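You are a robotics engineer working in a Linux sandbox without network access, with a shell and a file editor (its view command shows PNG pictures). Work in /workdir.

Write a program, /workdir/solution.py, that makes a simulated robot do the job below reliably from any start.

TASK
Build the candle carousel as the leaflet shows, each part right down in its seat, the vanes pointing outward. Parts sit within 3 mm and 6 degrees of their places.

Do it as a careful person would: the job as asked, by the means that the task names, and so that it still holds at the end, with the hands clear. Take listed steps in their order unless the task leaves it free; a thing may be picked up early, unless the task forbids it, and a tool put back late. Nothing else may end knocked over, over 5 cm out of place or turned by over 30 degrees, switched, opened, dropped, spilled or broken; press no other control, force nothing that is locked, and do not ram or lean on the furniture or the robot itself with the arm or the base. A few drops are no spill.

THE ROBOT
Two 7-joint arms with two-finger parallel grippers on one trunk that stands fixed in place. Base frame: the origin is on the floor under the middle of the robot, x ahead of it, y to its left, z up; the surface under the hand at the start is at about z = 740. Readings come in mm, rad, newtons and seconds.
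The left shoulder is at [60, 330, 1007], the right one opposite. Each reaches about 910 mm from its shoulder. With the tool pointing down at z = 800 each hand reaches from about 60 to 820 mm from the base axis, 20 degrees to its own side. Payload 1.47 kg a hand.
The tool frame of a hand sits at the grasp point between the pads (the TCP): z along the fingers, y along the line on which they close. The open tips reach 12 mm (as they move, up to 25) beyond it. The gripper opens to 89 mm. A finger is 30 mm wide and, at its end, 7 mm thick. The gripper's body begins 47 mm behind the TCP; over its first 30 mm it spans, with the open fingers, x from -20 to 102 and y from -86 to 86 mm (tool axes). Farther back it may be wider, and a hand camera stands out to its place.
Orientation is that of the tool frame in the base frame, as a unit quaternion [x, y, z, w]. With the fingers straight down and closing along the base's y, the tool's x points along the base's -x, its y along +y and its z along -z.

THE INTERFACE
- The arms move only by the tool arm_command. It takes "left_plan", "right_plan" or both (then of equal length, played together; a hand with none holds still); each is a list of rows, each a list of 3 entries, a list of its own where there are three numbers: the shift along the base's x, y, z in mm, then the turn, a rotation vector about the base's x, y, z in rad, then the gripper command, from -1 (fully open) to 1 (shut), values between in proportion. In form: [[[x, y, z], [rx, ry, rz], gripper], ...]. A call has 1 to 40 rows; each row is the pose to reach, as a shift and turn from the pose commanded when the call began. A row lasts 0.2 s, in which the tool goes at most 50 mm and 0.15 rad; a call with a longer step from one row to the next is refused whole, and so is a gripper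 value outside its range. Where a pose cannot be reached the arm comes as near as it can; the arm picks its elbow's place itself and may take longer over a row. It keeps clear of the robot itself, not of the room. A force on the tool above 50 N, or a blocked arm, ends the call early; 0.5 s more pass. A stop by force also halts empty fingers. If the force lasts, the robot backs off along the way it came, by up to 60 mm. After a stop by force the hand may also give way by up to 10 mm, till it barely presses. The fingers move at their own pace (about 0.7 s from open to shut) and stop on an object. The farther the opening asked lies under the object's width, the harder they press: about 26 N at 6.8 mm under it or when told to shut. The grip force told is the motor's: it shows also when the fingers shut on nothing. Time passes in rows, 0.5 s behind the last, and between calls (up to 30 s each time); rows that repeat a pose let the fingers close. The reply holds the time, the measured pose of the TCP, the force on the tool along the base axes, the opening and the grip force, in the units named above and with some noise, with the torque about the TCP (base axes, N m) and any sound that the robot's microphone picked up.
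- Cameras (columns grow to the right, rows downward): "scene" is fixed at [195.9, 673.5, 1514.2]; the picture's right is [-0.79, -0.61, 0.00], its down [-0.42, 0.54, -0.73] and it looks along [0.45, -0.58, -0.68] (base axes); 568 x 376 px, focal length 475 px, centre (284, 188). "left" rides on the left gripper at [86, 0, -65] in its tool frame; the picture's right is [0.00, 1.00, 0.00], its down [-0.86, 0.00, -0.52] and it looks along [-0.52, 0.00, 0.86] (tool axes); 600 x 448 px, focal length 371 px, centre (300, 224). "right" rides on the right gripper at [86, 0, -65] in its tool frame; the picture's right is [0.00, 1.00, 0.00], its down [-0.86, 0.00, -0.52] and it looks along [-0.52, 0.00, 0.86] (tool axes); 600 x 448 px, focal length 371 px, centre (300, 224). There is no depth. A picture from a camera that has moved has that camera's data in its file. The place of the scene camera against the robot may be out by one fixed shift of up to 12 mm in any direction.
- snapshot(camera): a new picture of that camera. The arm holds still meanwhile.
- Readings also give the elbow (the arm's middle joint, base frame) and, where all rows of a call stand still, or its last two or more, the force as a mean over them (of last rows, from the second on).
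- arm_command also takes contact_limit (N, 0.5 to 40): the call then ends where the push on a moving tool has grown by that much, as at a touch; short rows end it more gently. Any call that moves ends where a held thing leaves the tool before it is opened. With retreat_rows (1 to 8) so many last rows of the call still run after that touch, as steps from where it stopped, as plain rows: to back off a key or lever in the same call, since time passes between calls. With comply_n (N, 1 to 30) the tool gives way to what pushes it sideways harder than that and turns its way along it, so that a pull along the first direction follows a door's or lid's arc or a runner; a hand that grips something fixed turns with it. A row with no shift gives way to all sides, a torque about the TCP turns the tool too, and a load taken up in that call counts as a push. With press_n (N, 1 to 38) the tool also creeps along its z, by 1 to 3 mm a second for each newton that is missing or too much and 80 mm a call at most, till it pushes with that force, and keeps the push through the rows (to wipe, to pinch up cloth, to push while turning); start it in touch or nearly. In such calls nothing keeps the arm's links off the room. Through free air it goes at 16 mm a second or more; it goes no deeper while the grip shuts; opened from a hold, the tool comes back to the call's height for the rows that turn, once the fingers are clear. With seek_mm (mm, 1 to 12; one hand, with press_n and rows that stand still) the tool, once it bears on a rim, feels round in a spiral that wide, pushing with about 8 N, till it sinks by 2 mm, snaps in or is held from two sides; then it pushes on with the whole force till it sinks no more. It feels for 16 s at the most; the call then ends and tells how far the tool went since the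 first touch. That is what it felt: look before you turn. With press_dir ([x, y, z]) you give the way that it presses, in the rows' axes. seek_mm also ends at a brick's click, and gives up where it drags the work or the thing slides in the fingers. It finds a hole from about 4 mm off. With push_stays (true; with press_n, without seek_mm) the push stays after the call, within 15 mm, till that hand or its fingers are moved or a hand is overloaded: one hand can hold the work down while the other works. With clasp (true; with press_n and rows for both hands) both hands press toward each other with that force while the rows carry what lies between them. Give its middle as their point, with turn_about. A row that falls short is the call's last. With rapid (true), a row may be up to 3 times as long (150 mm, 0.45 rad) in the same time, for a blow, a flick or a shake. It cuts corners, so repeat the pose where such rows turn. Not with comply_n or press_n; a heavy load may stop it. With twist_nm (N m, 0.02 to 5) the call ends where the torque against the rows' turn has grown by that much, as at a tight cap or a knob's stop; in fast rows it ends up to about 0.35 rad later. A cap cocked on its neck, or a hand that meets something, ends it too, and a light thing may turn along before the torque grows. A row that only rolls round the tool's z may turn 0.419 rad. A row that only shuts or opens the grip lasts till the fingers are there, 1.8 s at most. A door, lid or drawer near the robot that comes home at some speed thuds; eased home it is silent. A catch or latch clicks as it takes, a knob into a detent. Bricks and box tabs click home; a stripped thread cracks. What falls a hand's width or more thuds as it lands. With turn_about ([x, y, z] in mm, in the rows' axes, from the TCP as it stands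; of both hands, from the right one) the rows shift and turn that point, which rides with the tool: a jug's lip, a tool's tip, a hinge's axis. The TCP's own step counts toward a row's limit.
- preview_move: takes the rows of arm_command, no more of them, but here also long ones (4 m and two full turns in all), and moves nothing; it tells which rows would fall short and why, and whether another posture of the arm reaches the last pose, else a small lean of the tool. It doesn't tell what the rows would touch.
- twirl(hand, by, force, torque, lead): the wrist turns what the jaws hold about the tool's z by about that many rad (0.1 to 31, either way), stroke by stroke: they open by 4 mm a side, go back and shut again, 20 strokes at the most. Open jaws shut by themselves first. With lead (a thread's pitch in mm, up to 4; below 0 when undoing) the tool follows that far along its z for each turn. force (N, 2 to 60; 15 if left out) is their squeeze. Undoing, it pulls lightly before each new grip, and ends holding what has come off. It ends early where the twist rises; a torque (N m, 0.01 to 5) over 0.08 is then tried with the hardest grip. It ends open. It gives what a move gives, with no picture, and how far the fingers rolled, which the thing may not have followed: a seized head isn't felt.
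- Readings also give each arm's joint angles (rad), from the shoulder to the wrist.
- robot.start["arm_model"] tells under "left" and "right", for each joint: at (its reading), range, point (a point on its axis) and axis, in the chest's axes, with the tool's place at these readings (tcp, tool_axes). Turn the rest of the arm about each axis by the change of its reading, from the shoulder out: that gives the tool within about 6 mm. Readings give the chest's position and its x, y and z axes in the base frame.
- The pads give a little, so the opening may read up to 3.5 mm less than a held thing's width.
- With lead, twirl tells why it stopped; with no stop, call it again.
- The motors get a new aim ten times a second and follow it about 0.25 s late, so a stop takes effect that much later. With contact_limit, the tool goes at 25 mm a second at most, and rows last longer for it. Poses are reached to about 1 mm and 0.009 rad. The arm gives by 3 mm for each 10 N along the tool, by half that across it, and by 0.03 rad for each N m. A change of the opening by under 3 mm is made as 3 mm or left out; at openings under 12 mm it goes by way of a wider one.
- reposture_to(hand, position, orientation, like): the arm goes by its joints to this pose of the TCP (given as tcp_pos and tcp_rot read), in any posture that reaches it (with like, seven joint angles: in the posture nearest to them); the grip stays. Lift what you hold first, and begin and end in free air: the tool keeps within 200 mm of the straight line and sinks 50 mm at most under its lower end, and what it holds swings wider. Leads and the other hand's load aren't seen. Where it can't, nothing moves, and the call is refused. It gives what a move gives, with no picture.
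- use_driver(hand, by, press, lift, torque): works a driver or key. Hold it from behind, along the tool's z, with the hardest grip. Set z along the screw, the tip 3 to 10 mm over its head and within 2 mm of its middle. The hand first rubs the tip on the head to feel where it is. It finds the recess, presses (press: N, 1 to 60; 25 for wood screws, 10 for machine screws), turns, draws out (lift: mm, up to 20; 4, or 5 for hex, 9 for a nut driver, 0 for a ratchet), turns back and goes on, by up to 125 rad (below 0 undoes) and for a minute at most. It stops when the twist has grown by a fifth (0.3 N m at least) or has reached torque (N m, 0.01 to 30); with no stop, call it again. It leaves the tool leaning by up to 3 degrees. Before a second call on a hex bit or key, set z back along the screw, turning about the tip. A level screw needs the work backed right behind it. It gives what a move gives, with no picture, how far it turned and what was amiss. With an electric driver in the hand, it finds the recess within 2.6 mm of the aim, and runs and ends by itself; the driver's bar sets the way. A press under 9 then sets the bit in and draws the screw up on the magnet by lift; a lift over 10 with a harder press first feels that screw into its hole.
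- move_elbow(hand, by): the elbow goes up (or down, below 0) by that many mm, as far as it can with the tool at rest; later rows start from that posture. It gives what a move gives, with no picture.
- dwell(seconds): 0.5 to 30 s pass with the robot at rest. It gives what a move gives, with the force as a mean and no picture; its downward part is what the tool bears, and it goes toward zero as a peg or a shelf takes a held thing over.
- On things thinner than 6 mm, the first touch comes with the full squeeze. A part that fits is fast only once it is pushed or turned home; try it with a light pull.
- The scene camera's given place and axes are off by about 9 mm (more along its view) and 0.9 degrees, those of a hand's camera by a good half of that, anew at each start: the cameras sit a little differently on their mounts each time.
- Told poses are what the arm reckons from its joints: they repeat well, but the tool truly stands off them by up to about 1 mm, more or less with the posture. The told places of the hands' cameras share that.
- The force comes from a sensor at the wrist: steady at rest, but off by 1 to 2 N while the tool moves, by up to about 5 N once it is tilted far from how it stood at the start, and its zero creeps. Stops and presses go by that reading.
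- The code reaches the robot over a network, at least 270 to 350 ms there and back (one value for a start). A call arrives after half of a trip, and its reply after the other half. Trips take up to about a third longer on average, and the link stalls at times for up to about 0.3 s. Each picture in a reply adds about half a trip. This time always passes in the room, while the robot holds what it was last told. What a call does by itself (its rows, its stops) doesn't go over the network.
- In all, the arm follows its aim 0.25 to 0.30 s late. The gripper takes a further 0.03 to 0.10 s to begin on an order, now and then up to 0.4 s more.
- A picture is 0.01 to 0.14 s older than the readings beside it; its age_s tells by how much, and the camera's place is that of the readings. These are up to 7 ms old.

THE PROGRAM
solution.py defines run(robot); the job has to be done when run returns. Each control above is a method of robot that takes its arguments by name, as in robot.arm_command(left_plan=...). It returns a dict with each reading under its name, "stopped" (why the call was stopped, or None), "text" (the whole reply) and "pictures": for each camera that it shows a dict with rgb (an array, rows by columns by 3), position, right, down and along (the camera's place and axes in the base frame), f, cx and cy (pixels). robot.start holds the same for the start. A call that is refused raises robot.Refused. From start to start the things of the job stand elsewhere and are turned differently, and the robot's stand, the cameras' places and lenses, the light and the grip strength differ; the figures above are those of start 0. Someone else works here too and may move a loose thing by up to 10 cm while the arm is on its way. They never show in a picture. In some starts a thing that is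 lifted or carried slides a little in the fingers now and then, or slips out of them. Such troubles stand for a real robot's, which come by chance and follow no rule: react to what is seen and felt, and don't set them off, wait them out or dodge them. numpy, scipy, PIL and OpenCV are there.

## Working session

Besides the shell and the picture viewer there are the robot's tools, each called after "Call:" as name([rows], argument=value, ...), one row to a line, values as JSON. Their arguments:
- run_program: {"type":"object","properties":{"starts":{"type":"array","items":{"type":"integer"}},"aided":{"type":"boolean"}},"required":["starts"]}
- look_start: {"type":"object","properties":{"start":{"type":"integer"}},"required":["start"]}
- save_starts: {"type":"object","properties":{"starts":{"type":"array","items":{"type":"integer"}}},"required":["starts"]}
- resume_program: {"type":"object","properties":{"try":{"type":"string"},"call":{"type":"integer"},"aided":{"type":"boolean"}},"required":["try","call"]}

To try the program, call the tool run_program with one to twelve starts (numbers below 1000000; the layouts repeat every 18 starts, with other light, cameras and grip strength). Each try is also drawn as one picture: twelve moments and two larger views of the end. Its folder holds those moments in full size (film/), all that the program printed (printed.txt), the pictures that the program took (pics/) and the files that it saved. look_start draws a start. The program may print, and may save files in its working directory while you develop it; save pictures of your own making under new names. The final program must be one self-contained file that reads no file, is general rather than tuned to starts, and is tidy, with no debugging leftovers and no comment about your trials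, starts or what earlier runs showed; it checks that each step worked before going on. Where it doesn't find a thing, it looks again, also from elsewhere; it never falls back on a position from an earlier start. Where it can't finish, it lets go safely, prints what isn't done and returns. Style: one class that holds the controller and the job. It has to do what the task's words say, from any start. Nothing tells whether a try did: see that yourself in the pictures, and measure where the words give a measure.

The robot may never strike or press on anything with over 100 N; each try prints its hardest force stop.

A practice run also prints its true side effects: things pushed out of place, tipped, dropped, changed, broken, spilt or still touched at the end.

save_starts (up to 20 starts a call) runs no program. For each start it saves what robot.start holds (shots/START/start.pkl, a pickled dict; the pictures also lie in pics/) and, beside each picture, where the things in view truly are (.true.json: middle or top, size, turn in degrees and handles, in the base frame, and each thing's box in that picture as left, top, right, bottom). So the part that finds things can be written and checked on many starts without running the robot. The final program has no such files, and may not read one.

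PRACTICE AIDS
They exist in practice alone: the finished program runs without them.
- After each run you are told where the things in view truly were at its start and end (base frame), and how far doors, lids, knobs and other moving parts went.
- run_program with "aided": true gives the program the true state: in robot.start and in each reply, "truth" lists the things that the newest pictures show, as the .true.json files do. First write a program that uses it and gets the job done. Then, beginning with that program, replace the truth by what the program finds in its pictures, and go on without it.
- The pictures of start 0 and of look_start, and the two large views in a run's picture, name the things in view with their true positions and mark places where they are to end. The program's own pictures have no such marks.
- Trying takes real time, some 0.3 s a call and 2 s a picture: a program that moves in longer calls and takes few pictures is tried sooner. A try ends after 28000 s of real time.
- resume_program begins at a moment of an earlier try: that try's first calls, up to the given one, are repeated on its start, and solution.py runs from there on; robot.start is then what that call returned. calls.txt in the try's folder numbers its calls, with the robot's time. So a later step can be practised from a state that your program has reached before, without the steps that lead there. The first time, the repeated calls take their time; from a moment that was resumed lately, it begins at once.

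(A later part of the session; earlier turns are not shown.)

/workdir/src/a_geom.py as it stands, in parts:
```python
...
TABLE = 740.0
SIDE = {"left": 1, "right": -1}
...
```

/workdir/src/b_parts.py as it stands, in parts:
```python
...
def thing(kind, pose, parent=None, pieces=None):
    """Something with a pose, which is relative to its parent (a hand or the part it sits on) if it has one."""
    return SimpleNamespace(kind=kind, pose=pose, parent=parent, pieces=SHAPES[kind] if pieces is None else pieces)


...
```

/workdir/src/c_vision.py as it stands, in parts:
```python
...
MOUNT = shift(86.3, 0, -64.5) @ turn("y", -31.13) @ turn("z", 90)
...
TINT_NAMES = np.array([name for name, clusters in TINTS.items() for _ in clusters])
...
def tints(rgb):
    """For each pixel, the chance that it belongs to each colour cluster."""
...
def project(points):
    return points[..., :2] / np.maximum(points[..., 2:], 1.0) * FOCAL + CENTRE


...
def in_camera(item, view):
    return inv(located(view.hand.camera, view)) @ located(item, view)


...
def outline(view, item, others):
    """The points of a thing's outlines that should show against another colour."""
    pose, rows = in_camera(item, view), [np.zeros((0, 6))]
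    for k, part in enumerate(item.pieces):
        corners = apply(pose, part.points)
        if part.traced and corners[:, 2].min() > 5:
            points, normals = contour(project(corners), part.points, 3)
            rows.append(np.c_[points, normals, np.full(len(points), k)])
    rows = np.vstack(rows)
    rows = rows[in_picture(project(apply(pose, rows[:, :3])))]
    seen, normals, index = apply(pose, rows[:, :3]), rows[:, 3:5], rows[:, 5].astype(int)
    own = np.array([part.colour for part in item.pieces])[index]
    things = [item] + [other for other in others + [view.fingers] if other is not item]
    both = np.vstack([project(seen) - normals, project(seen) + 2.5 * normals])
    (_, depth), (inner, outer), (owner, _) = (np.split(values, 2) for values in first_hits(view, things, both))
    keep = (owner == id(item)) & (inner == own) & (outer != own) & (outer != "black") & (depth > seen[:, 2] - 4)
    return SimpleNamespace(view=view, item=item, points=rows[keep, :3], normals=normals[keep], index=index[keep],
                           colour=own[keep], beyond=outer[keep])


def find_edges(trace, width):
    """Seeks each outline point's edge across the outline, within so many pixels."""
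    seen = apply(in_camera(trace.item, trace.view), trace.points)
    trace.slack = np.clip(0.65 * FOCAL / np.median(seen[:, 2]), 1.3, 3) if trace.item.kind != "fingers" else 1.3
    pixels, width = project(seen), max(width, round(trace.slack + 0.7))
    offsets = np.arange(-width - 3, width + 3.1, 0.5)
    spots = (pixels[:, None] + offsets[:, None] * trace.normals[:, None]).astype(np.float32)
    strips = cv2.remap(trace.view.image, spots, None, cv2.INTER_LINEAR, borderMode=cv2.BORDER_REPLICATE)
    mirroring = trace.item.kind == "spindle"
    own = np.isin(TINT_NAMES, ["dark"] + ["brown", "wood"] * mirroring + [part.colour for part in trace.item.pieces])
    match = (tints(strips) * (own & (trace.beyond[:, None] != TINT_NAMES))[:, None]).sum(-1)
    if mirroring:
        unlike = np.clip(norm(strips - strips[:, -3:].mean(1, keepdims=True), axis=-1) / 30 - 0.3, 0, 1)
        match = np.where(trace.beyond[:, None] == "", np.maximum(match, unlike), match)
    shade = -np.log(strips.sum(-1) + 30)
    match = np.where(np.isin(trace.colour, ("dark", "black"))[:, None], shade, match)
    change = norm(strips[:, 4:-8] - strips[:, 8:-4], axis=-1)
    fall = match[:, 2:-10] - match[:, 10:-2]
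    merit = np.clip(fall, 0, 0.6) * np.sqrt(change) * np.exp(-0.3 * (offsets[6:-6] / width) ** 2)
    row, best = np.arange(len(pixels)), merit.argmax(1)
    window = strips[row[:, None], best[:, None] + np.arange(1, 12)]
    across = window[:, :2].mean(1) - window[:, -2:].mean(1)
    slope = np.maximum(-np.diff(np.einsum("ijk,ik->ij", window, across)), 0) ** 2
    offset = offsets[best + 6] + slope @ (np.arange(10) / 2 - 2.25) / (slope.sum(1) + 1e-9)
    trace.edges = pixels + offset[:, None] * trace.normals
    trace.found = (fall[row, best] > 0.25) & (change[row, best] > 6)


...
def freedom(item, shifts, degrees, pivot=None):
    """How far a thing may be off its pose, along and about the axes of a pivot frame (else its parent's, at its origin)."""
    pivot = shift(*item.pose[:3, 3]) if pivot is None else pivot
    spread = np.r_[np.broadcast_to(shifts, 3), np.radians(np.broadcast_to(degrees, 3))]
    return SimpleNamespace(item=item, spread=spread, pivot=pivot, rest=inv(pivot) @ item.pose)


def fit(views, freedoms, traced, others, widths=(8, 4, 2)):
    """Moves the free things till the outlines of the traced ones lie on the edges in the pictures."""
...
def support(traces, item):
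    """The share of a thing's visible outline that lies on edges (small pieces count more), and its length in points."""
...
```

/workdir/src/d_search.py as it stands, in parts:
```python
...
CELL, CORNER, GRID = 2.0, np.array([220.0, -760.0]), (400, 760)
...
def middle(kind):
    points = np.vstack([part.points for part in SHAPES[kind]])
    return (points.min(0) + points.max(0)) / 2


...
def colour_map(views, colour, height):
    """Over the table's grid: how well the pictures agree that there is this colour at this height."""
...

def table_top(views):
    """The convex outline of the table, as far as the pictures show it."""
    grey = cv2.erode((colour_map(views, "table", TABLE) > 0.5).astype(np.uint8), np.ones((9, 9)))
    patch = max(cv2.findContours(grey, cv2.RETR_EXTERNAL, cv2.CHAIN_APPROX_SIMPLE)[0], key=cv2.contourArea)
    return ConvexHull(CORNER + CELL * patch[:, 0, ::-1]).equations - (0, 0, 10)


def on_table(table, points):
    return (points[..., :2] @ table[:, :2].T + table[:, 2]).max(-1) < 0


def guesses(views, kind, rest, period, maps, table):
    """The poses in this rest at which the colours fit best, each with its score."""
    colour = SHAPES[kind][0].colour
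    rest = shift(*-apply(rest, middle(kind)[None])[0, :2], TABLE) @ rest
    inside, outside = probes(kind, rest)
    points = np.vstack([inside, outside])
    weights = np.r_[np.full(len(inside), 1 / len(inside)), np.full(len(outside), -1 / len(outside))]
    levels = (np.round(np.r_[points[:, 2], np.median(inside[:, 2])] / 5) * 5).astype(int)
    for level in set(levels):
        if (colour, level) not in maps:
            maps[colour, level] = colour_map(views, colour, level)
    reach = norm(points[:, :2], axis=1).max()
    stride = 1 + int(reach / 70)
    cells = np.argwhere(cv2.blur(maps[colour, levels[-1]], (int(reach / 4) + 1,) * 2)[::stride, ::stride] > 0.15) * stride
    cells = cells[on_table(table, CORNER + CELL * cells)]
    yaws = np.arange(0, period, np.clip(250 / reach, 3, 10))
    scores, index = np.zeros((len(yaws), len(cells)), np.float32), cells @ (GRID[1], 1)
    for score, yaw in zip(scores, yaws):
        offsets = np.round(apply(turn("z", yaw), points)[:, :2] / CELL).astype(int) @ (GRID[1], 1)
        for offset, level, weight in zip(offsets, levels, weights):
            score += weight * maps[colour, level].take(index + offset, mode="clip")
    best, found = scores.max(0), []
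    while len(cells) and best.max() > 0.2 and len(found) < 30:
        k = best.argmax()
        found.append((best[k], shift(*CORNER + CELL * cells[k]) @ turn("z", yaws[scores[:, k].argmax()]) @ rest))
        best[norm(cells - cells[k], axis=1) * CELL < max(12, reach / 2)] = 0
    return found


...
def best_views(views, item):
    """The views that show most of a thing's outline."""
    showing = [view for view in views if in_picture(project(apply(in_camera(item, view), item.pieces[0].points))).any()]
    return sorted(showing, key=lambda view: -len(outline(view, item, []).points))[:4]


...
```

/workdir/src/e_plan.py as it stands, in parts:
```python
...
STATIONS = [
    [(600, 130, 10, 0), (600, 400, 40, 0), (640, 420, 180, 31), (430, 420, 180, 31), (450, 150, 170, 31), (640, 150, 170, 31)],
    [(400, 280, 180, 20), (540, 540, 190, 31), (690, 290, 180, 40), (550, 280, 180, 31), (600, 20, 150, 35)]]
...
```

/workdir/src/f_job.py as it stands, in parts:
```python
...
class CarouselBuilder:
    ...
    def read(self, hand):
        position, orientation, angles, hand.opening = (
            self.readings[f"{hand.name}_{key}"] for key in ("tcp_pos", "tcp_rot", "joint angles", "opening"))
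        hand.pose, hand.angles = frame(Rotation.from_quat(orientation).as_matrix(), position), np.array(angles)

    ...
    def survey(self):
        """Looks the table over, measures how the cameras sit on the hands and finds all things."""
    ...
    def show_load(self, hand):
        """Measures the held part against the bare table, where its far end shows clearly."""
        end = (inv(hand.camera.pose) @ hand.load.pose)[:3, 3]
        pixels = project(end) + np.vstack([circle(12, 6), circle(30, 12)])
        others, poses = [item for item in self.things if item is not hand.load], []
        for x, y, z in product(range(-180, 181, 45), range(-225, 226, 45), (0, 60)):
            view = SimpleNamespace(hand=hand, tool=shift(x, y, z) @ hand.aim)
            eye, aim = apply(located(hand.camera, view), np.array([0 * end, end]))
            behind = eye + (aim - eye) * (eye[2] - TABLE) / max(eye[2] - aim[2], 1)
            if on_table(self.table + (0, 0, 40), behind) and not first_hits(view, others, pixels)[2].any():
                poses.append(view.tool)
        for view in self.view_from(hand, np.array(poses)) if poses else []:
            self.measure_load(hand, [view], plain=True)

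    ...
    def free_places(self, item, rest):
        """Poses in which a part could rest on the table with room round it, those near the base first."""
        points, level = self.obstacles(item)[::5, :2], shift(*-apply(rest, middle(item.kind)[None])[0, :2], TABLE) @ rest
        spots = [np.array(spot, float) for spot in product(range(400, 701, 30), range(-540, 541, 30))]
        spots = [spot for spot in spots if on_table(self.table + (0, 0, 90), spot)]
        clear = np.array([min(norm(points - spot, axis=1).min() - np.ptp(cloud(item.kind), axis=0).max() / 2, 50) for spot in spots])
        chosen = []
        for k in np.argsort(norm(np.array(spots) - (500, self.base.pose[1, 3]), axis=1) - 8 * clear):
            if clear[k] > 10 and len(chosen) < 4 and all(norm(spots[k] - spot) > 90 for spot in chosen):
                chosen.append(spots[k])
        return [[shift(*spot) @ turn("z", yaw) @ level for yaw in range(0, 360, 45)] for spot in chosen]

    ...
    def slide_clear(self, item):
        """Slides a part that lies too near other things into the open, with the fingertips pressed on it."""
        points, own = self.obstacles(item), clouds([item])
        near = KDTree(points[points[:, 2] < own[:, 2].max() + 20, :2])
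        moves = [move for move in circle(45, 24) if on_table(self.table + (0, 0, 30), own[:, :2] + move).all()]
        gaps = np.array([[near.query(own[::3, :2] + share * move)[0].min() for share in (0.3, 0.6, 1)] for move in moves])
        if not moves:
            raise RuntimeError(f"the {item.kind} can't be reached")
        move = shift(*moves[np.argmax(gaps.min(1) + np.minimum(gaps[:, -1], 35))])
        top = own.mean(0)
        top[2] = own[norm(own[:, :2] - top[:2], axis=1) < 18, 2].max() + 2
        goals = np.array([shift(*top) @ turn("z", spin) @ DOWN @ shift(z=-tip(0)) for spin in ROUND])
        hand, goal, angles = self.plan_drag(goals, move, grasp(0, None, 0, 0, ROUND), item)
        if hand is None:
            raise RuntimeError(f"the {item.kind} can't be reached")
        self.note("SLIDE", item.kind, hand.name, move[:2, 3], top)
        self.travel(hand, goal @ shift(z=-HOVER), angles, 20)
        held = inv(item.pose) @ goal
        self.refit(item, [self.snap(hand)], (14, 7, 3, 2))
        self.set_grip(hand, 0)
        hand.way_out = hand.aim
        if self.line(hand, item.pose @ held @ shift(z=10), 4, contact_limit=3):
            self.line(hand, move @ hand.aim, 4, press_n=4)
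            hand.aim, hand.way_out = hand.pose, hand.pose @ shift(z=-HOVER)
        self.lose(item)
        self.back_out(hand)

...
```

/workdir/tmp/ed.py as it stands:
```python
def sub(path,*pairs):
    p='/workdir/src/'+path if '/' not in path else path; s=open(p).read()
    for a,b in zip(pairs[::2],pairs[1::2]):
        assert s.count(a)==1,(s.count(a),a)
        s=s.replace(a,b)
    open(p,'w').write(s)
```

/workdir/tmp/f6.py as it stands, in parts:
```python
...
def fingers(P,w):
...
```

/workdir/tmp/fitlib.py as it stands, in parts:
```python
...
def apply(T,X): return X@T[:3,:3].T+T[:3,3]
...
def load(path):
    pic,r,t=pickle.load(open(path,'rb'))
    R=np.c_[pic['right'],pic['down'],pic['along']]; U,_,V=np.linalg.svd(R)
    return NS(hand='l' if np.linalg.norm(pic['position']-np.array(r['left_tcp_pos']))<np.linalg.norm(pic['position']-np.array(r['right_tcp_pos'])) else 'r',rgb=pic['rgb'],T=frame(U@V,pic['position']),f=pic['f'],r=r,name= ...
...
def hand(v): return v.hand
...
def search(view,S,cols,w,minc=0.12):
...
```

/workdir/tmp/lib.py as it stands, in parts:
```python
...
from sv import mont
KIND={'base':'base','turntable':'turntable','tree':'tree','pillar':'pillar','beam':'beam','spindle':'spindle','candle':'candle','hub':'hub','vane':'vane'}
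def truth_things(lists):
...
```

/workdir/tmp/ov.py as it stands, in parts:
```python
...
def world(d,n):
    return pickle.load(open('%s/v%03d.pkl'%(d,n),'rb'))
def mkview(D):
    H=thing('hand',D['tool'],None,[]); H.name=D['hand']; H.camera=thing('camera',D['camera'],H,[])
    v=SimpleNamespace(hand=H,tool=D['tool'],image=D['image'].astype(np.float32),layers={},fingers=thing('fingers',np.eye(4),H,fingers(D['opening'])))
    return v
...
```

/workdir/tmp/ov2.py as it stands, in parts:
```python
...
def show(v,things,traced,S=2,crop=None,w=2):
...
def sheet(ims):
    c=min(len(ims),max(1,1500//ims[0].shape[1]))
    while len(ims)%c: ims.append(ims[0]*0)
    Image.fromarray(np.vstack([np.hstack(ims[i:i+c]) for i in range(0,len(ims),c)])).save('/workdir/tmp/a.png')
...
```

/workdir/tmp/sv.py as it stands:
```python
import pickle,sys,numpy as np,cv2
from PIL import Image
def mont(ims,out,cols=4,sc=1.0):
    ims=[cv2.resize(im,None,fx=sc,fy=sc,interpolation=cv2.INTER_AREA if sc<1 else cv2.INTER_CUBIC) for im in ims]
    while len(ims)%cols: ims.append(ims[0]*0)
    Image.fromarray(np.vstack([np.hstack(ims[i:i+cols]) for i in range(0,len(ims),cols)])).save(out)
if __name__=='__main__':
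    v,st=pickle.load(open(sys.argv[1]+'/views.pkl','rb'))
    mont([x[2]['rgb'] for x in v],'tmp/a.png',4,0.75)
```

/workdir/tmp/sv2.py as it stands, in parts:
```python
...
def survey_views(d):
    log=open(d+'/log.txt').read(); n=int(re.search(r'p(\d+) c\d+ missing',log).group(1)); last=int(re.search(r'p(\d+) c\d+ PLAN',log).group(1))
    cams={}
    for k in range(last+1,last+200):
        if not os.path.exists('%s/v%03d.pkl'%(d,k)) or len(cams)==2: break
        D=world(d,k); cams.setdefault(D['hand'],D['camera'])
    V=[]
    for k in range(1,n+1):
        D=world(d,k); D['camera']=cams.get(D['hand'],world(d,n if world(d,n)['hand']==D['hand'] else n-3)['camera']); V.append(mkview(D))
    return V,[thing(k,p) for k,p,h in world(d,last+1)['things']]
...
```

View /workdir/tmp/a.png

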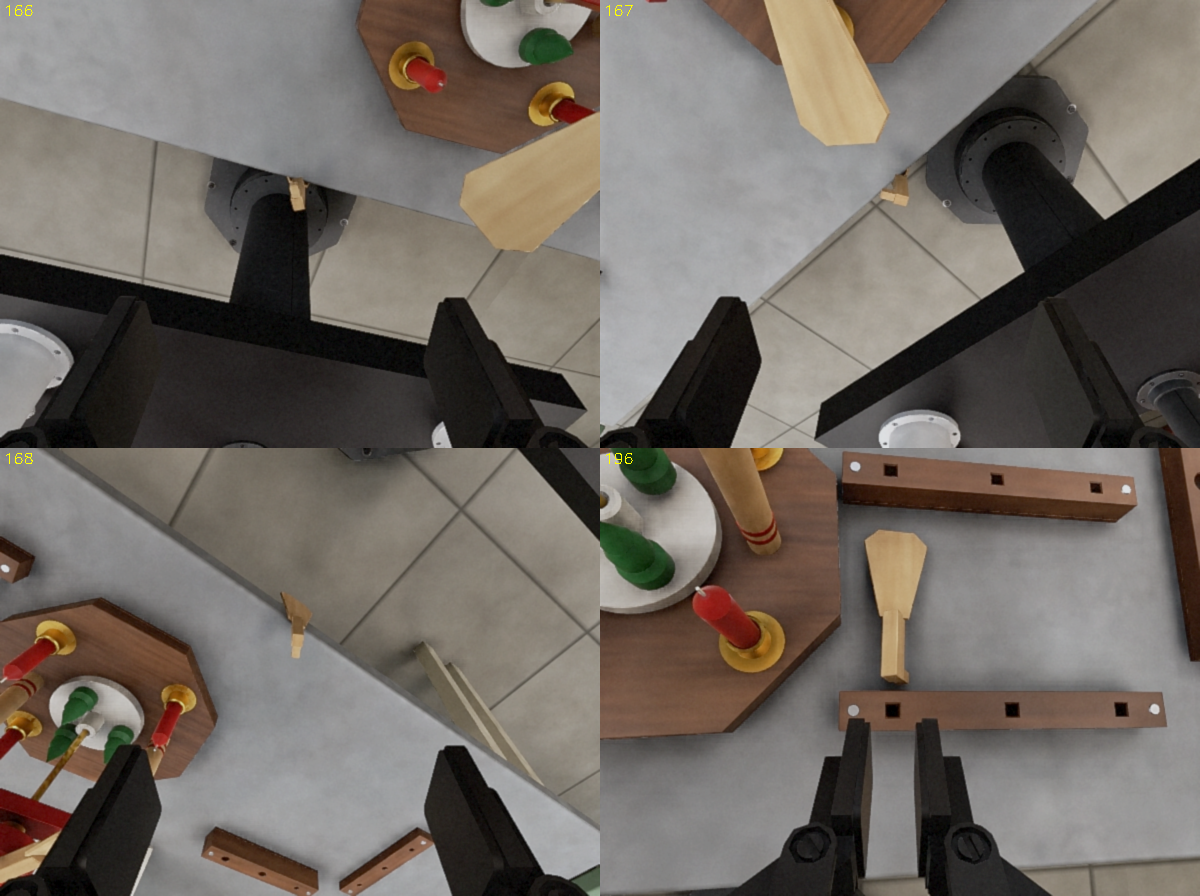

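```bash
cd /workdir/tmp; sed -n 20,60p lib.py; cat > t1.py <<'E'
from sv2 import *
ims=[]
for d in sorted(glob.glob('/workdir/runs/017_*')):
    V=[mkview(world(d,k)) for k in range(1,13) if os.path.exists('%s/v%03d.pkl'%(d,k))]
    if len(V)<8: continue
    for v in V: v.hand.camera.pose=[w for w in V if w.hand.name==v.hand.name][-1].hand.camera.pose
    m=colour_map(V,'table',TABLE); T=table_top(V)
    g=np.stack(np.meshgrid(np.arange(400),np.arange(760),indexing='ij'),-1)*CELL+CORNER
    im=np.dstack([m,m,m])*255; ins=on_table(T,g).astype(np.uint8); im[cv2.dilate(ins,np.ones((5,5)))!=ins]=(255,0,0)
    im=cv2.resize(im.astype(np.uint8)[::-1,::-1],None,fx=0.48,fy=0.48,interpolation=cv2.INTER_AREA); cv2.putText(im,d[-2:],(3,15),0,0.5,(255,255,0),1); ims.append(im)
from ov2 import sheet
sheet(ims)
E
OMP_NUM_THREADS=1 python t1.py
```

```text
MOUNT0=shift(86.3,0,-64.5)@turn('y',-31.13)@turn('z',90)
def load(d):
    V,st=pickle.load(open(d+'/views.pkl','rb'))
    hands={h:thing('hand',np.eye(4),None,[]) for h in SIDE}
    for h,H in hands.items():
        H.name=h; H.camera=thing('camera',MOUNT0.copy(),H,[])
        c=np.vstack([x[2]['rgb'][::4,::4].reshape(-1,3) for x in V if x[0]==h and x[1]=='survey']).astype(float)
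        H.white=np.median(c[(c.min(1)>70)&(np.ptp(c,axis=1)<0.17*c.max(1))],0)
    out=[]
    for h,tag,pic,r,t in V:
        R=Rotation.from_matrix(np.c_[pic['right'],pic['down'],pic['along']]).as_matrix()
        v=SimpleNamespace(hand=hands[h],tag=tag,rgb=pic['rgb'],tool=frame(R@MOUNT0[:3,:3].T,r[h+'_tcp_pos']),opening=r[h+'_opening'],pic=pic,r=r)
        v.image=cv2.GaussianBlur(pic['rgb'].astype(np.float32),(0,0),0.6)*(140/v.hand.white).astype(np.float32)
        v.layers={}; v.fingers=thing('fingers',np.eye(4),v.hand,fingers(v.opening))
        out.append(v)
    return out,hands,truth_things([x[4] for x in V]+[st.get('truth')]),st
DIRS=sorted(glob.glob('/workdir/runs/009_*')+glob.glob('/workdir/runs/010_*'),key=lambda d:d[-2:])
```

View /workdir/tmp/a.png

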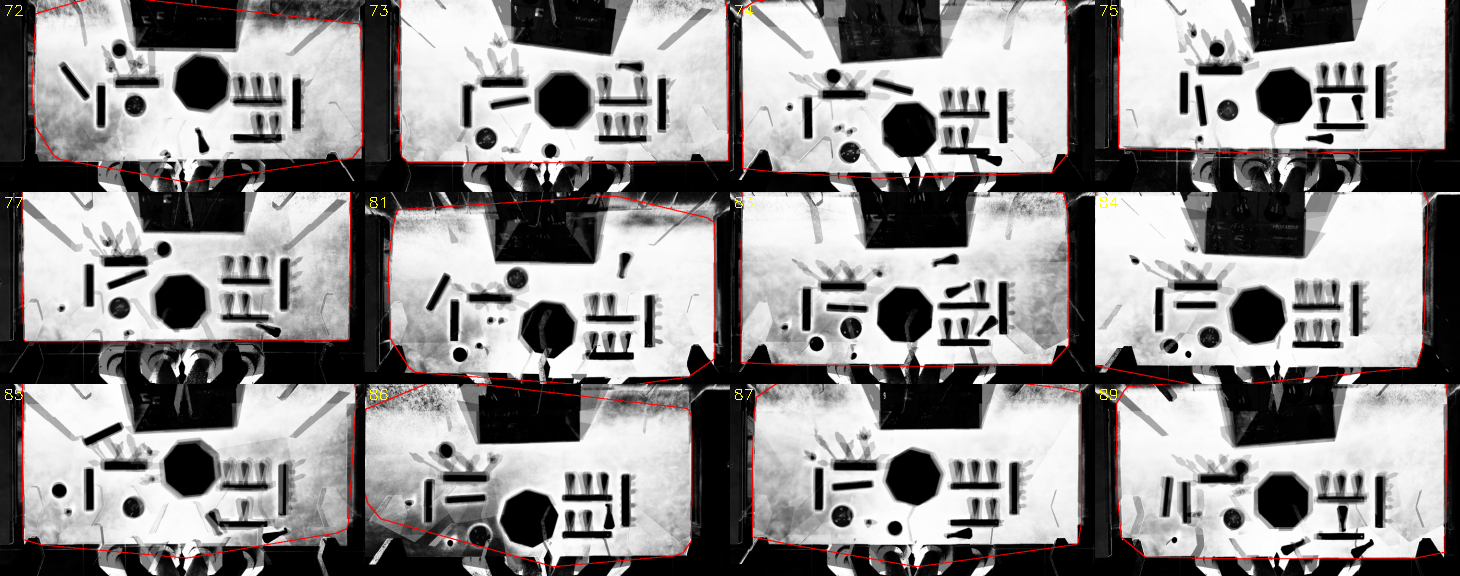

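```bash
cd /workdir/tmp; cat > e1.py <<'E'
from ed import sub
s=open('/workdir/src/d_search.py').read()
a=s.index('def table_top'); b=s.index('def guesses')
s=s[:a]+'''def table_top(views):
    """The low and the high corner of the rectangle that the table's grey fills."""
    grey, corners = colour_map(views, "table", TABLE), []
    for profile in (np.percentile(grey, 60, axis=1), np.percentile(grey, 70, axis=0)):
        total = np.cumsum(profile - 0.27)
        end = np.argmax(total - np.minimum.accumulate(total))
        corners.append((total[:end + 1].argmin(), end))
    return CORNER + CELL * np.transpose(corners)


def on_table(table, points, margin=0):
    return ((points[..., :2] > table[0] + margin) & (points[..., :2] < table[1] - margin)).all(-1)


'''+s[b:]
s=s.replace('on_table(table, CORNER + CELL * cells)','on_table(table, CORNER + CELL * cells, -10)')
open('/workdir/src/d_search.py','w').write(s)
sub('f_job.py','on_table(self.table + (0, 0, 40), behind)','on_table(self.table, behind, 30)',
'on_table(self.table + (0, 0, 90), spot)','on_table(self.table, spot, 75)',
'on_table(self.table + (0, 0, 30), own[:, :2] + move)','on_table(self.table, own[:, :2] + move, 10)')
E
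python e1.py; sed -i 's/J.table=np.array(.*/J.table=table_top(load(d)[0][:12])/' p1.py p3.py; cat >> t1.py <<'E'
for d in DIRS:
    V=[v for v in load(d)[0] if v.tag=='survey']; print(d[-2:],len(V),table_top(V).ravel())
E
sed -i "s/    g=np.stack/    print(d[-2:],T.ravel()); g=np.stack/" t1.py; OMP_NUM_THREADS=1 python t1.py; ls ../runs/017_start86/v00[1-6].pkl ../runs/017_start87/v05[01].pkl ../runs/017_start7[247]/v0[58][01].pkl
```

```text
72 [ 346. -752.  946.  624.]
73 [ 344. -756. 1018.  618.]
74 [ 298. -648. 1018.  708.]
75 [ 398. -702. 1018.  658.]
77 [ 398. -700. 1018.  664.]
81 [ 248. -718.  962.  676.]
83 [ 300. -654. 1018.  710.]
84 [ 288. -612. 1018.  758.]
85 [ 342. -720. 1018.  662.]
86 [ 302. -602. 1018.  758.]
87 [ 348. -706. 1018.  684.]
89 [ 294. -708. 1018.  666.]
36 8 [ 342. -740.  936.  648.]
37 8 [ 348. -744.  934.  650.]
38 8 [ 300. -652.  932.  706.]
39 8 [ 398. -700.  936.  682.]
40 8 [ 294. -602.  932.  758.]
41 8 [ 396. -706.  932.  686.]
42 8 [ 396. -696.  936.  684.]
43 8 [ 346. -650.  934.  708.]
44 8 [ 344. -588.  932.  754.]
45 8 [ 244. -712.  936.  674.]
46 8 [ 392. -738.  934.  616.]
49 8 [ 344. -696.  934.  680.]
51 8 [ 350. -704.  934.  676.]
52 8 [ 394. -652.  934.  704.]
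53 8 [ 292. -706.  936.  690.]
../runs/017_start72/v050.pkl
../runs/017_start72/v051.pkl
../runs/017_start72/v080.pkl
../runs/017_start72/v081.pkl
../runs/017_start74/v050.pkl
../runs/017_start74/v051.pkl
../runs/017_start74/v080.pkl
../runs/017_start74/v081.pkl
../runs/017_start77/v050.pkl
../runs/017_start77/v051.pkl
../runs/017_start77/v080.pkl
../runs/017_start77/v081.pkl
../runs/017_start86/v001.pkl
../runs/017_start86/v002.pkl
../runs/017_start86/v003.pkl
../runs/017_start86/v004.pkl
../runs/017_start86/v005.pkl
../runs/017_start86/v006.pklls: cannot access '../runs/017_start87/v05[01].pkl': No such file or directory
```

```bash
cd /workdir/tmp; OMP_NUM_THREADS=1 python ov2.py 017_start72 50 51 017_start77 59 017_start74 81 017_start86 2 3 k=pillar next
```

```text
(no output)
```

View /workdir/tmp/a.png

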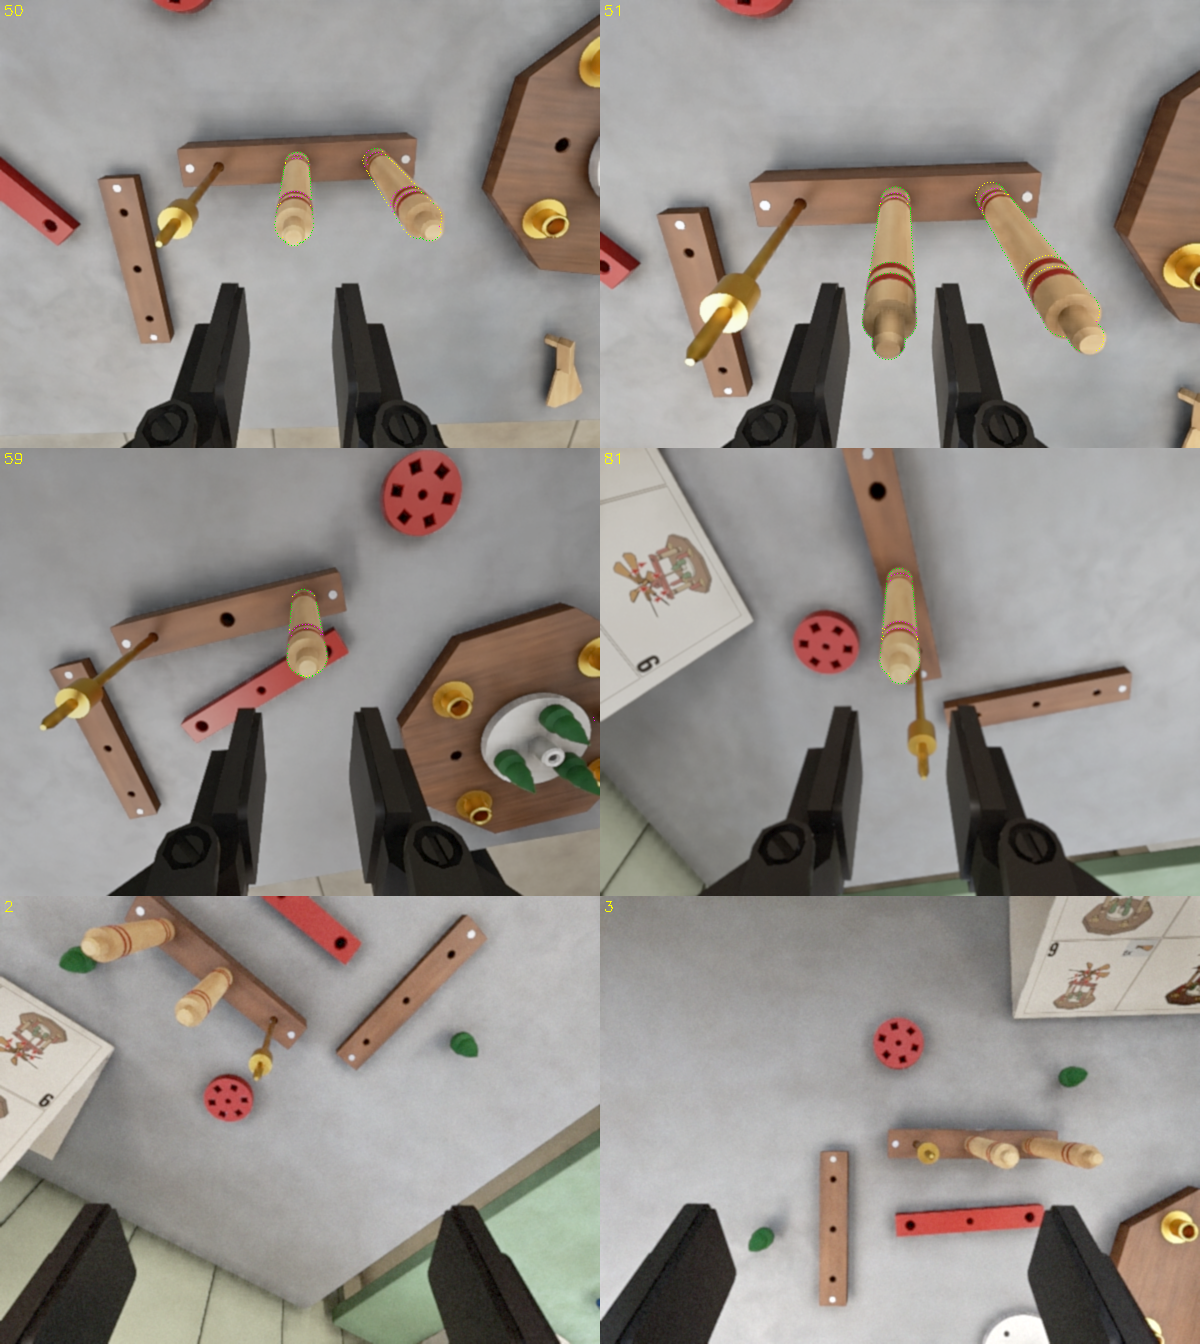

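```bash
cd /workdir/tmp; cat > t2.py <<'E'
from ov2 import *
for d,n in (('017_start86',2),('017_start86',3),('017_start86',4),('017_start86',5),('017_start86',9),('017_start72',3),('017_start72',4)):
    v=mkview(world('/workdir/runs/'+d,n)); c=tints(v.image); im=v.image
    g=(im.min(2)>60)&(np.ptp(im,axis=2)<0.2*im.max(2)); L=np.log(im[g]+12)
    print(d,n,{str(k):round(float(c[g][:,TINT_NAMES==k].sum(1).mean()),2) for k in set(TINT_NAMES) if c[g][:,TINT_NAMES==k].sum(1).mean()>0.03},np.percentile(L.mean(1),(10,50,90)),np.percentile(L[:,0]-L[:,1],(10,50,90))*100,np.percentile(L[:,1]-L[:,2],(10,50,90))*100)
src=open('/workdir/src/c_vision.py').read()
import lib,ov,ov2
for inner in (1,2,2.5):
    exec(src.replace('project(seen) - normals,','project(seen) - %s*normals,'%inner),globals())
    out=[]
    for d,n,k in (('017_start72',50,'pillar'),('017_start72',51,'pillar'),('017_start77',59,'pillar'),('017_start74',81,'pillar'),('017_start77',63,'pillar'),('017_start77',181,'turntable'),('017_start77',181,'pillar'),('017_start84',182,'turntable'),('017_start84',182,'vane'),('017_start84',182,'hub')):
        d='/workdir/runs/'+d
        if not os.path.exists('%s/v%03d.pkl'%(d,n)): continue
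        D=world(d,n); v=mkview(D); T=[thing(k,p) for k,p,h in D['things']]
        best=(0,0)
        for it in [t for t in T if t.kind==k]:
            s=support(fit([v],[freedom(it,2,1)],[it],T),it); best=max(best,s,key=lambda x:x[1])
        out.append('%s %.2f %d'%(k[:3],*best))
    print(inner,*out,sep=' | ')
E
OMP_NUM_THREADS=1 python t2.py
```

```text
017_start86 2 {'paper': 0.2, 'white': 0.1, 'table': 0.67} [4.74 5.07 5.19] [-1.16  0.96  3.61] [-1.16  1.17 16.66]
017_start86 3 {'paper': 0.12, 'white': 0.19, 'table': 0.68} [4.74 5.05 5.26] [-0.52  1.17  3.96] [-1.1   0.66  5.31]
017_start86 4 {'paper': 0.11, 'white': 0.3, 'table': 0.58} [4.91 5.15 5.3 ] [-0.61  0.62  4.6 ] [-1.28  0.    3.88]
017_start86 5 {'paper': 0.09, 'white': 0.31, 'table': 0.6} [4.74 5.11 5.38] [-0.71  0.77  3.82] [-1.57  0.    2.78]
017_start86 9 {'paper': 0.2, 'table': 0.77} [4.68 4.98 5.19] [-0.66  1.19  3.69] [-0.69  1.5   9.69]
017_start72 3 {'paper': 0.13, 'white': 0.19, 'table': 0.64} [4.82 5.08 5.24] [-13.52   0.     1.49] [-0.63  0.6  16.49]
017_start72 4 {'paper': 0.25, 'white': 0.13, 'table': 0.58} [4.86 5.05 5.19] [-13.98  -0.54   5.17] [-1.27  0.55 16.86]
1 | pil 0.52 120 | pil 0.79 202 | pil 0.59 86 | pil 0.51 126 | pil 0.67 185 | tur 0.69 36 | pil 0.30 25 | tur 0.63 36 | van 0.97 141 | hub 0.79 16
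2 | pil 0.56 106 | pil 0.84 188 | pil 0.78 76 | pil 0.62 107 | pil 0.69 175 | tur 0.62 34 | pil 0.73 20 | tur 0.58 31 | van 0.97 141 | hub 0.90 10
2.5 | pil 0.67 97 | pil 0.93 179 | pil 0.63 76 | pil 0.65 102 | pil 0.76 166 | tur 0.61 33 | pil 0.37 20 | tur 0.58 31 | van 0.97 141 | hub 0.90 10
```

```bash
cd /workdir/tmp; cat > e1.py <<'E'
from ed import sub
sub('c_vision.py','project(seen) - normals, project(seen) + 2.5 * normals','project(seen) - 2.5 * normals, project(seen) + 2.5 * normals',
'''    shade = -np.log(strips.sum(-1) + 30)
    match = np.where(np.isin(trace.colour, ("dark", "black"))[:, None], shade, match)
''','''    lightness = 2.0 * (trace.colour == "white") - np.isin(trace.colour, ("dark", "black"))
    match = np.where(lightness[:, None], lightness[:, None] * np.log(strips.sum(-1) + 30), match)
''')
sub('d_search.py','''grey, corners = colour_map(views, "table", TABLE), []''','''grey, corners = colour_map(views, "table", TABLE) + colour_map(views, "white", TABLE), []''','profile - 0.27','profile - 0.35')
E
python e1.py; cat > sv3.py <<'E'
"""replays whole surveys"""
from ov import *
import re
class Job(CarouselBuilder):
    def __init__(s,d):
        n=int(re.search(r'p(\d+) c\d+ calibration',open(d+'/log.txt').read()).group(1))
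        s.hands=[thing('hand',np.eye(4),None,[]) for h in SIDE]; s.V=[]; s.things=[]; s.out=[]
        for H,h in zip(s.hands,SIDE): H.name=h; H.camera=thing('camera',MOUNT.copy(),H,[])
        for k in range(1,n+1):
            if not os.path.exists('%s/v%03d.pkl'%(d,k)): continue
            D=world(d,k); v=mkview(D); v.hand=s.hands[D['hand']=='right']; v.fingers.parent=v.hand; v.wide=D['opening']>80; s.V.append(v)
    def note(s,*w):
        if w[0]=='missing' and w[1]: s.out.append(w[1])
    def sweep(s,hand,st): return [v for v in s.V if v.hand is hand and v.wide] if st is STATIONS[0] else []
    def look_around(s,hand,*a): return [v for v in s.V if v.hand is hand and not v.wide]
for d in sorted(sum((glob.glob('/workdir/runs/'+a) for a in sys.argv[1:]),[])):
    J=Job(d)
    if len(J.V)<14: continue
    J.survey(); W={}
    for t in J.things: W[t.kind]=np.minimum(W.get(t.kind,[9,9]),t.info[:2])
    print(d[-2:],len(J.V),J.table[:,:].ravel().astype(int),J.out,*['%s %.2f/%.2f'%(k,*w) for k,w in W.items() if w[0]<0.4 or w[1]<0.68],flush=True)
E
(OMP_NUM_THREADS=1 python sv3.py '017_start7*' '015_start5*' '015_start70' > p1a.txt 2>&1 &); OMP_NUM_THREADS=1 python sv3.py '017_start8*' 015_start4 > p1b.txt 2>&1; sleep 15; cat p1a.txt p1b.txt
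```

```text
54 17 [ 350 -748 1018  610] [{'spindle': 1}] candle 0.70/0.66 pillar 0.37/0.59 vane rack 0.74/0.61 leaflet 0.41/0.54
57 18 [ 400 -698 1018  660] [{'pillar rack': 1}] vane 0.70/0.62 spindle 0.57/0.59 pillar 0.39/0.54 leaflet 0.51/0.64
70 18 [ 400 -652 1018  708] [] pillar 0.38/0.69 spindle 0.58/0.61
72 17 [ 350 -746  932  616] [] pillar 0.38/0.54 spindle 0.58/0.52 vane rack 0.64/0.65
73 18 [ 348 -746 1018  608] [] pillar 0.39/0.56 spindle 0.54/0.50 leaflet 0.38/0.82
74 18 [ 298 -650 1018  710] [] candle 0.65/0.63 pillar 0.41/0.57 spindle 0.46/0.47
75 18 [ 398 -702 1018  660] [] pillar 0.38/0.64 spindle 0.56/0.51
77 18 [ 402 -698 1018  660] [{'pillar rack': 1}] spindle 0.58/0.66 leaflet 0.39/0.85
t4 18 [ 300 -600 1014  756] [] candle 0.65/0.67 pillar 0.40/0.57 spindle 0.56/0.50 leaflet 0.39/0.61
81 18 [ 250 -700  960  662] [] pillar 0.38/0.68 spindle 0.61/0.57 leaflet 0.50/0.60
83 18 [ 300 -650 1018  710] [] candle 0.64/0.67 pillar 0.33/0.69 spindle 0.51/0.58 leaflet 0.46/0.53
84 18 [ 300 -602 1018  758] [] pillar 0.37/0.72 spindle 0.57/0.51 leaflet 0.38/0.84
85 18 [ 350 -700 1018  660] [] pillar 0.33/0.70 spindle 0.59/0.58
86 18 [ 300 -602 1012  758] [] pillar 0.39/0.62 spindle 0.51/0.57
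87 18 [ 350 -702 1018  664] [] spindle 0.55/0.67 pillar 0.38/0.68
89 18 [ 300 -700 1018  658] [] vane 0.69/0.62 spindle 0.60/0.58 pillar 0.36/0.47
```

```bash
cd /workdir/tmp; cat > t3.py <<'E'
import sys; A=sys.argv[1:]; sys.argv=sys.argv[:1]
from sv3 import *
from ov2 import show,sheet
ims=[]
for a in A:
    d,kind=a.split(':'); J=Job('/workdir/runs/'+d); J.survey(); it=min([t for t in J.things if t.kind==kind],key=lambda t:t.info[1])
    for v in best_views(J.V,it):
        c=project(apply(in_camera(it,v),middle(kind)[None]))[0].astype(int); c=np.clip(c,60,(540,388))
        ims.append(show(v,J.things,[it],3,(c[0]-60,c[1]-60,c[0]+60,c[1]+60)))
sheet(ims)
E
OMP_NUM_THREADS=1 python t3.py 017_start89:pillar 017_start74:spindle
```

```text
(no output)
```

View /workdir/tmp/a.png

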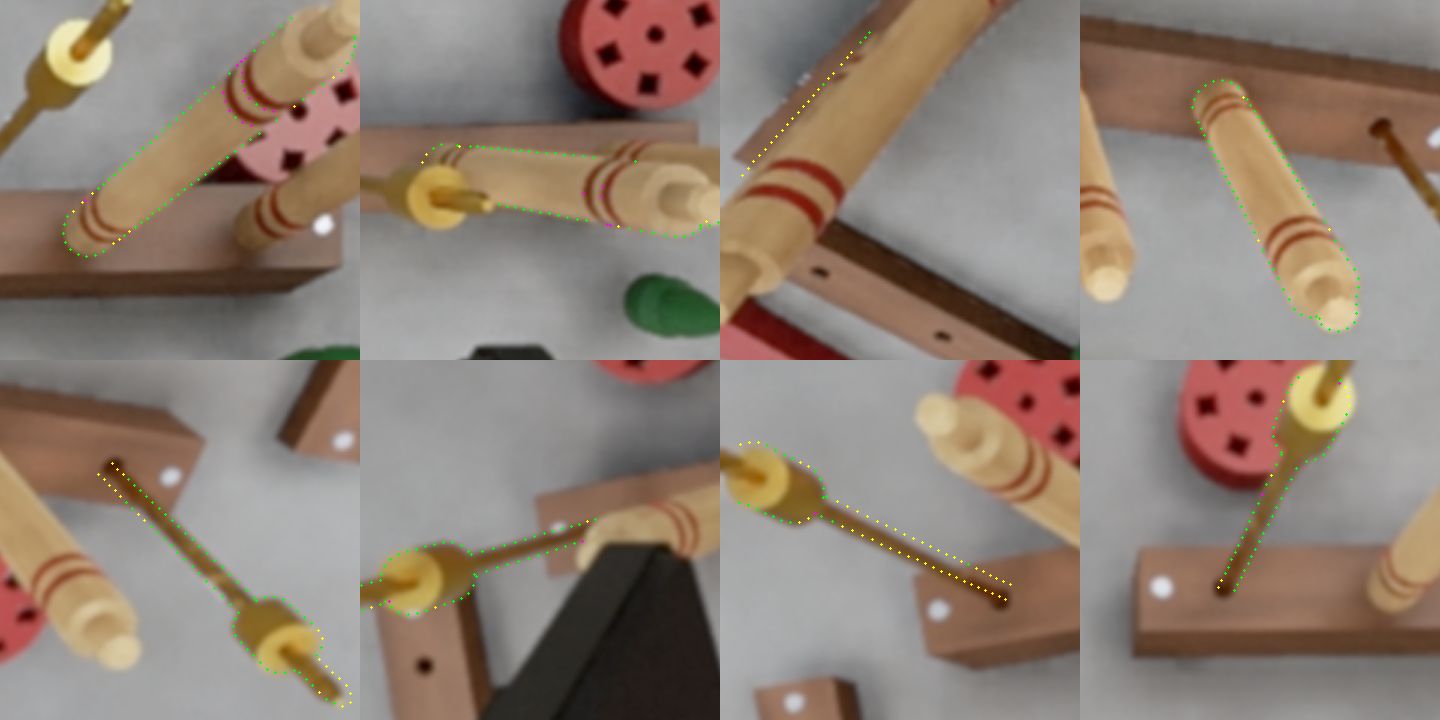

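```bash
cd /workdir; f(){ sed -n "/ p$2 /,/ p$3 /p" runs/017_start$1/log.txt | grep -v "TRUTH.*\(spindle\|beam\|hub\|pillar\|candle\)" | cut -c1-170; echo; }; f 75 92 96 | grep -v "refit\|assembly\|try"; f 73 33 41; f 74 186 198; f 86 196 202 | grep -v "refit\|assembly"
```

```text
489/863 p92 c236 SEATED candle 0.84 134 [ 0.07 -0.11  0.55  0.51  0.18 -0.03]
489/867 p92 c236 PLAN candle right 6.00 pitch 0
506/884 p95 c243 gripped candle 14.00 [ 0.21 -0.13 -0.45  0.28  0.43 -1.33]
508/888 p95 c244 TROUBLE the candle's seat can't be reached
519/942 p95 c249 DRAG left 0 [-38.11 -22.  ]
548/968 p95 c251 reposture left 0.97 71.32 [-0.49  0.07  0.63 -0.03 -0.45  0.12  0.25]

188/335 p34 c83 assembly 0.94 1291 [-0.1  -0.   -1.29 -0.    0.   -0.01]
188/335 p34 c83 SEATED tree 0.96 195 [-0.06  0.01  0.31  0.1   0.2  -0.05]
188/344 p34 c83 PLAN tree left 7.10 pitch -16
199/358 p35 c85 refit tree 0.93 78 [ 0.83  0.19 -0.   -0.    0.    0.09] [-0.05 -0.01 -0.06]
202/361 p35 c86 TROUBLE the fingers met something beside the tree
204/374 p35 c87 PLAN tree left 7.80 pitch -16
212/383 p36 c89 refit tree 0.92 78 [-0.13  0.28 -0.    0.    0.    0.1 ] [-0.06  0.03 -0.06]
216/388 p37 c91 refit tree 0.88 123 [-1.14 -0.94  0.   -0.   -0.    0.1 ] [-0.04 -0.07  0.04]
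219/392 p38 c93    TRUTH tree (651.00 313.00 768.00) off [1.6  1.88 0.25] tilt 0
219/392 p38 c93 refit tree 0.81 152 [ 0.89  0.73 -0.   -0.    0.   -0.25] [-0.21  0.03 -0.3 ]
221/394 p38 c94 gripped tree 22.90 [ 0.9  -0.63 -0.58 -0.08 -0.01  0.35]
232/418 p39 c97    TRUTH tree (598.00 -40.00 838.00) off [ 1.59  0.6  -3.15] tilt 0
232/418 p39 c97 load tree 0.27 100 [ 0.08  0.08 -0.01 -0.01  0.19  0.  ] 0.91 105 [-0.83  0.03  3.68 -0.06 -1.33 -0.  ]
232/419 p39 c97 assembly 0.95 585 [-0.15 -0.29 -0.7  -0.    0.   -0.11]
235/424 p40 c99 load tree 0.89 115 [ 0.29 -0.03  0.    0.04  0.09 -0.01] 0.85 117 [ 0.03 -0.03  0.36  0.07  0.74 -0.  ]
235/425 p40 c99 assembly 0.95 1165 [-0.01  0.12 -0.96 -0.    0.   -0.  ]
240/431 p40 c101 try tree (0 0) [0.23 0.41 0.04] [ 0.43  0.21 -5.86]
242/434 p40 c102 DOWN tree [ 0.44 -0.05 -0.06]
242/435 p41 c103    TRUTH turntable (599.00 -70.00 781.00) off [1.55 1.17 1.76] tilt 3

940/1682 p186 c478 assembly 0.78 2678 [-0.23  0.19 -1.91 -0.    0.    0.07] [-0.75  0.04 -0.09 -0.91  0.23  0.07]
940/1682 p186 c478 SEATED vane 0.83 179 [-0.04  0.22  0.71 -2.58 -2.36 -0.19]
940/1810 p186 c478 SLIDE vane right [-11.65  43.47] [ 358.42 -319.27  761.19]
974/1837 p186 c479 reposture right 1.17 61.57 [ 0.43 -0.05 -0.46 -0.   -0.28  0.02  0.22]
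976/1840 p187 c481    TRUTH tree (449.00 14.00 793.00) off [ 0.5  -1.35  1.97] tilt 0
976/1840 p187 c481 refit vane 0.89 151 [ 0.67 -0.75  0.01  0.1  -0.98 -0.59] [ 0.02 -0.01  0.04]
988/1856 p188 c486    TRUTH tree (449.00 14.00 793.00) off [ 0.5  -1.35  1.97] tilt 0
991/1859 p189 c488    TRUTH tree (449.00 14.00 793.00) off [ 0.5  -1.35  1.97] tilt 0
996/1864 p190 c490    TRUTH tree (449.00 14.00 793.00) off [ 0.5  -1.35  1.97] tilt 0
996/1869 p190 c490 SEARCH {} vane [ 370.52 -271.87  752.3   -12.63   34.03 -101.14]
996/1946 p190 c490 SLIDE vane right [-11.65  43.47] [ 358.73 -319.65  761.14]
1030/1975 p191 c492    TRUTH tree (449.00 14.00 793.00) off [ 0.5  -1.35  1.97] tilt 0
1030/1975 p191 c492 refit vane 0.87 152 [ 0.27 -1.1   0.02  0.57 -1.22 -0.8 ] [ 0.04 -0.02  0.07]
1046/1993 p192 c498    TRUTH tree (449.00 14.00 793.00) off [ 0.5  -1.35  1.97] tilt 0
1050/1997 p193 c500    TRUTH tree (449.00 14.00 793.00) off [ 0.5  -1.35  1.97] tilt 0
1054/2002 p194 c502    TRUTH tree (449.00 14.00 793.00) off [ 0.5  -1.35  1.97] tilt 0
1054/2005 p194 c502 SEARCH {} vane [ 361.39 -230.76  752.3   -12.58   34.14 -101.54]
1054/2028 p194 c502 RELAY vane right 17.00 [ 657.73 -134.58  752.04]
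1084/2055 p195 c504    TRUTH tree (449.00 14.00 793.00) off [ 0.5  -1.35  1.97] tilt 0
1084/2055 p195 c504 refit vane 0.88 99 [-0.38 -0.79 -0.    0.13 -0.32 -0.03] [ 0.01 -0.01 -0.04]
1088/2060 p196 c506    TRUTH tree (449.00 14.00 793.00) off [ 0.5  -1.35  1.97] tilt 0
1088/2060 p196 c506 refit vane 0.95 103 [ 0.09 -0.07 -0.18 -0.1  -0.76 -0.21] [ 0.06 -0.04 -0.19]
1090/2063 p197 c508    TRUTH tree (449.00 14.00 793.00) off [ 0.5  -1.35  1.97] tilt 0
1090/2064 p197 c508 refit vane 0.88 96 [ 0.11 -0.57 -0.27 -0.14 -0.12 -0.26] [ 0.12 -0.13 -0.01]
1093/2066 p197 c509 gripped vane 15.20 [-0.71 -0.2   0.7  -0.35 -0.24  0.13]
1115/2101 p197 c516 PLAN vane right 6.70 pitch -8
1120/2107 p198 c518    TRUTH tree (449.00 14.00 793.00) off [ 0.5  -1.35  1.97] tilt 0
```

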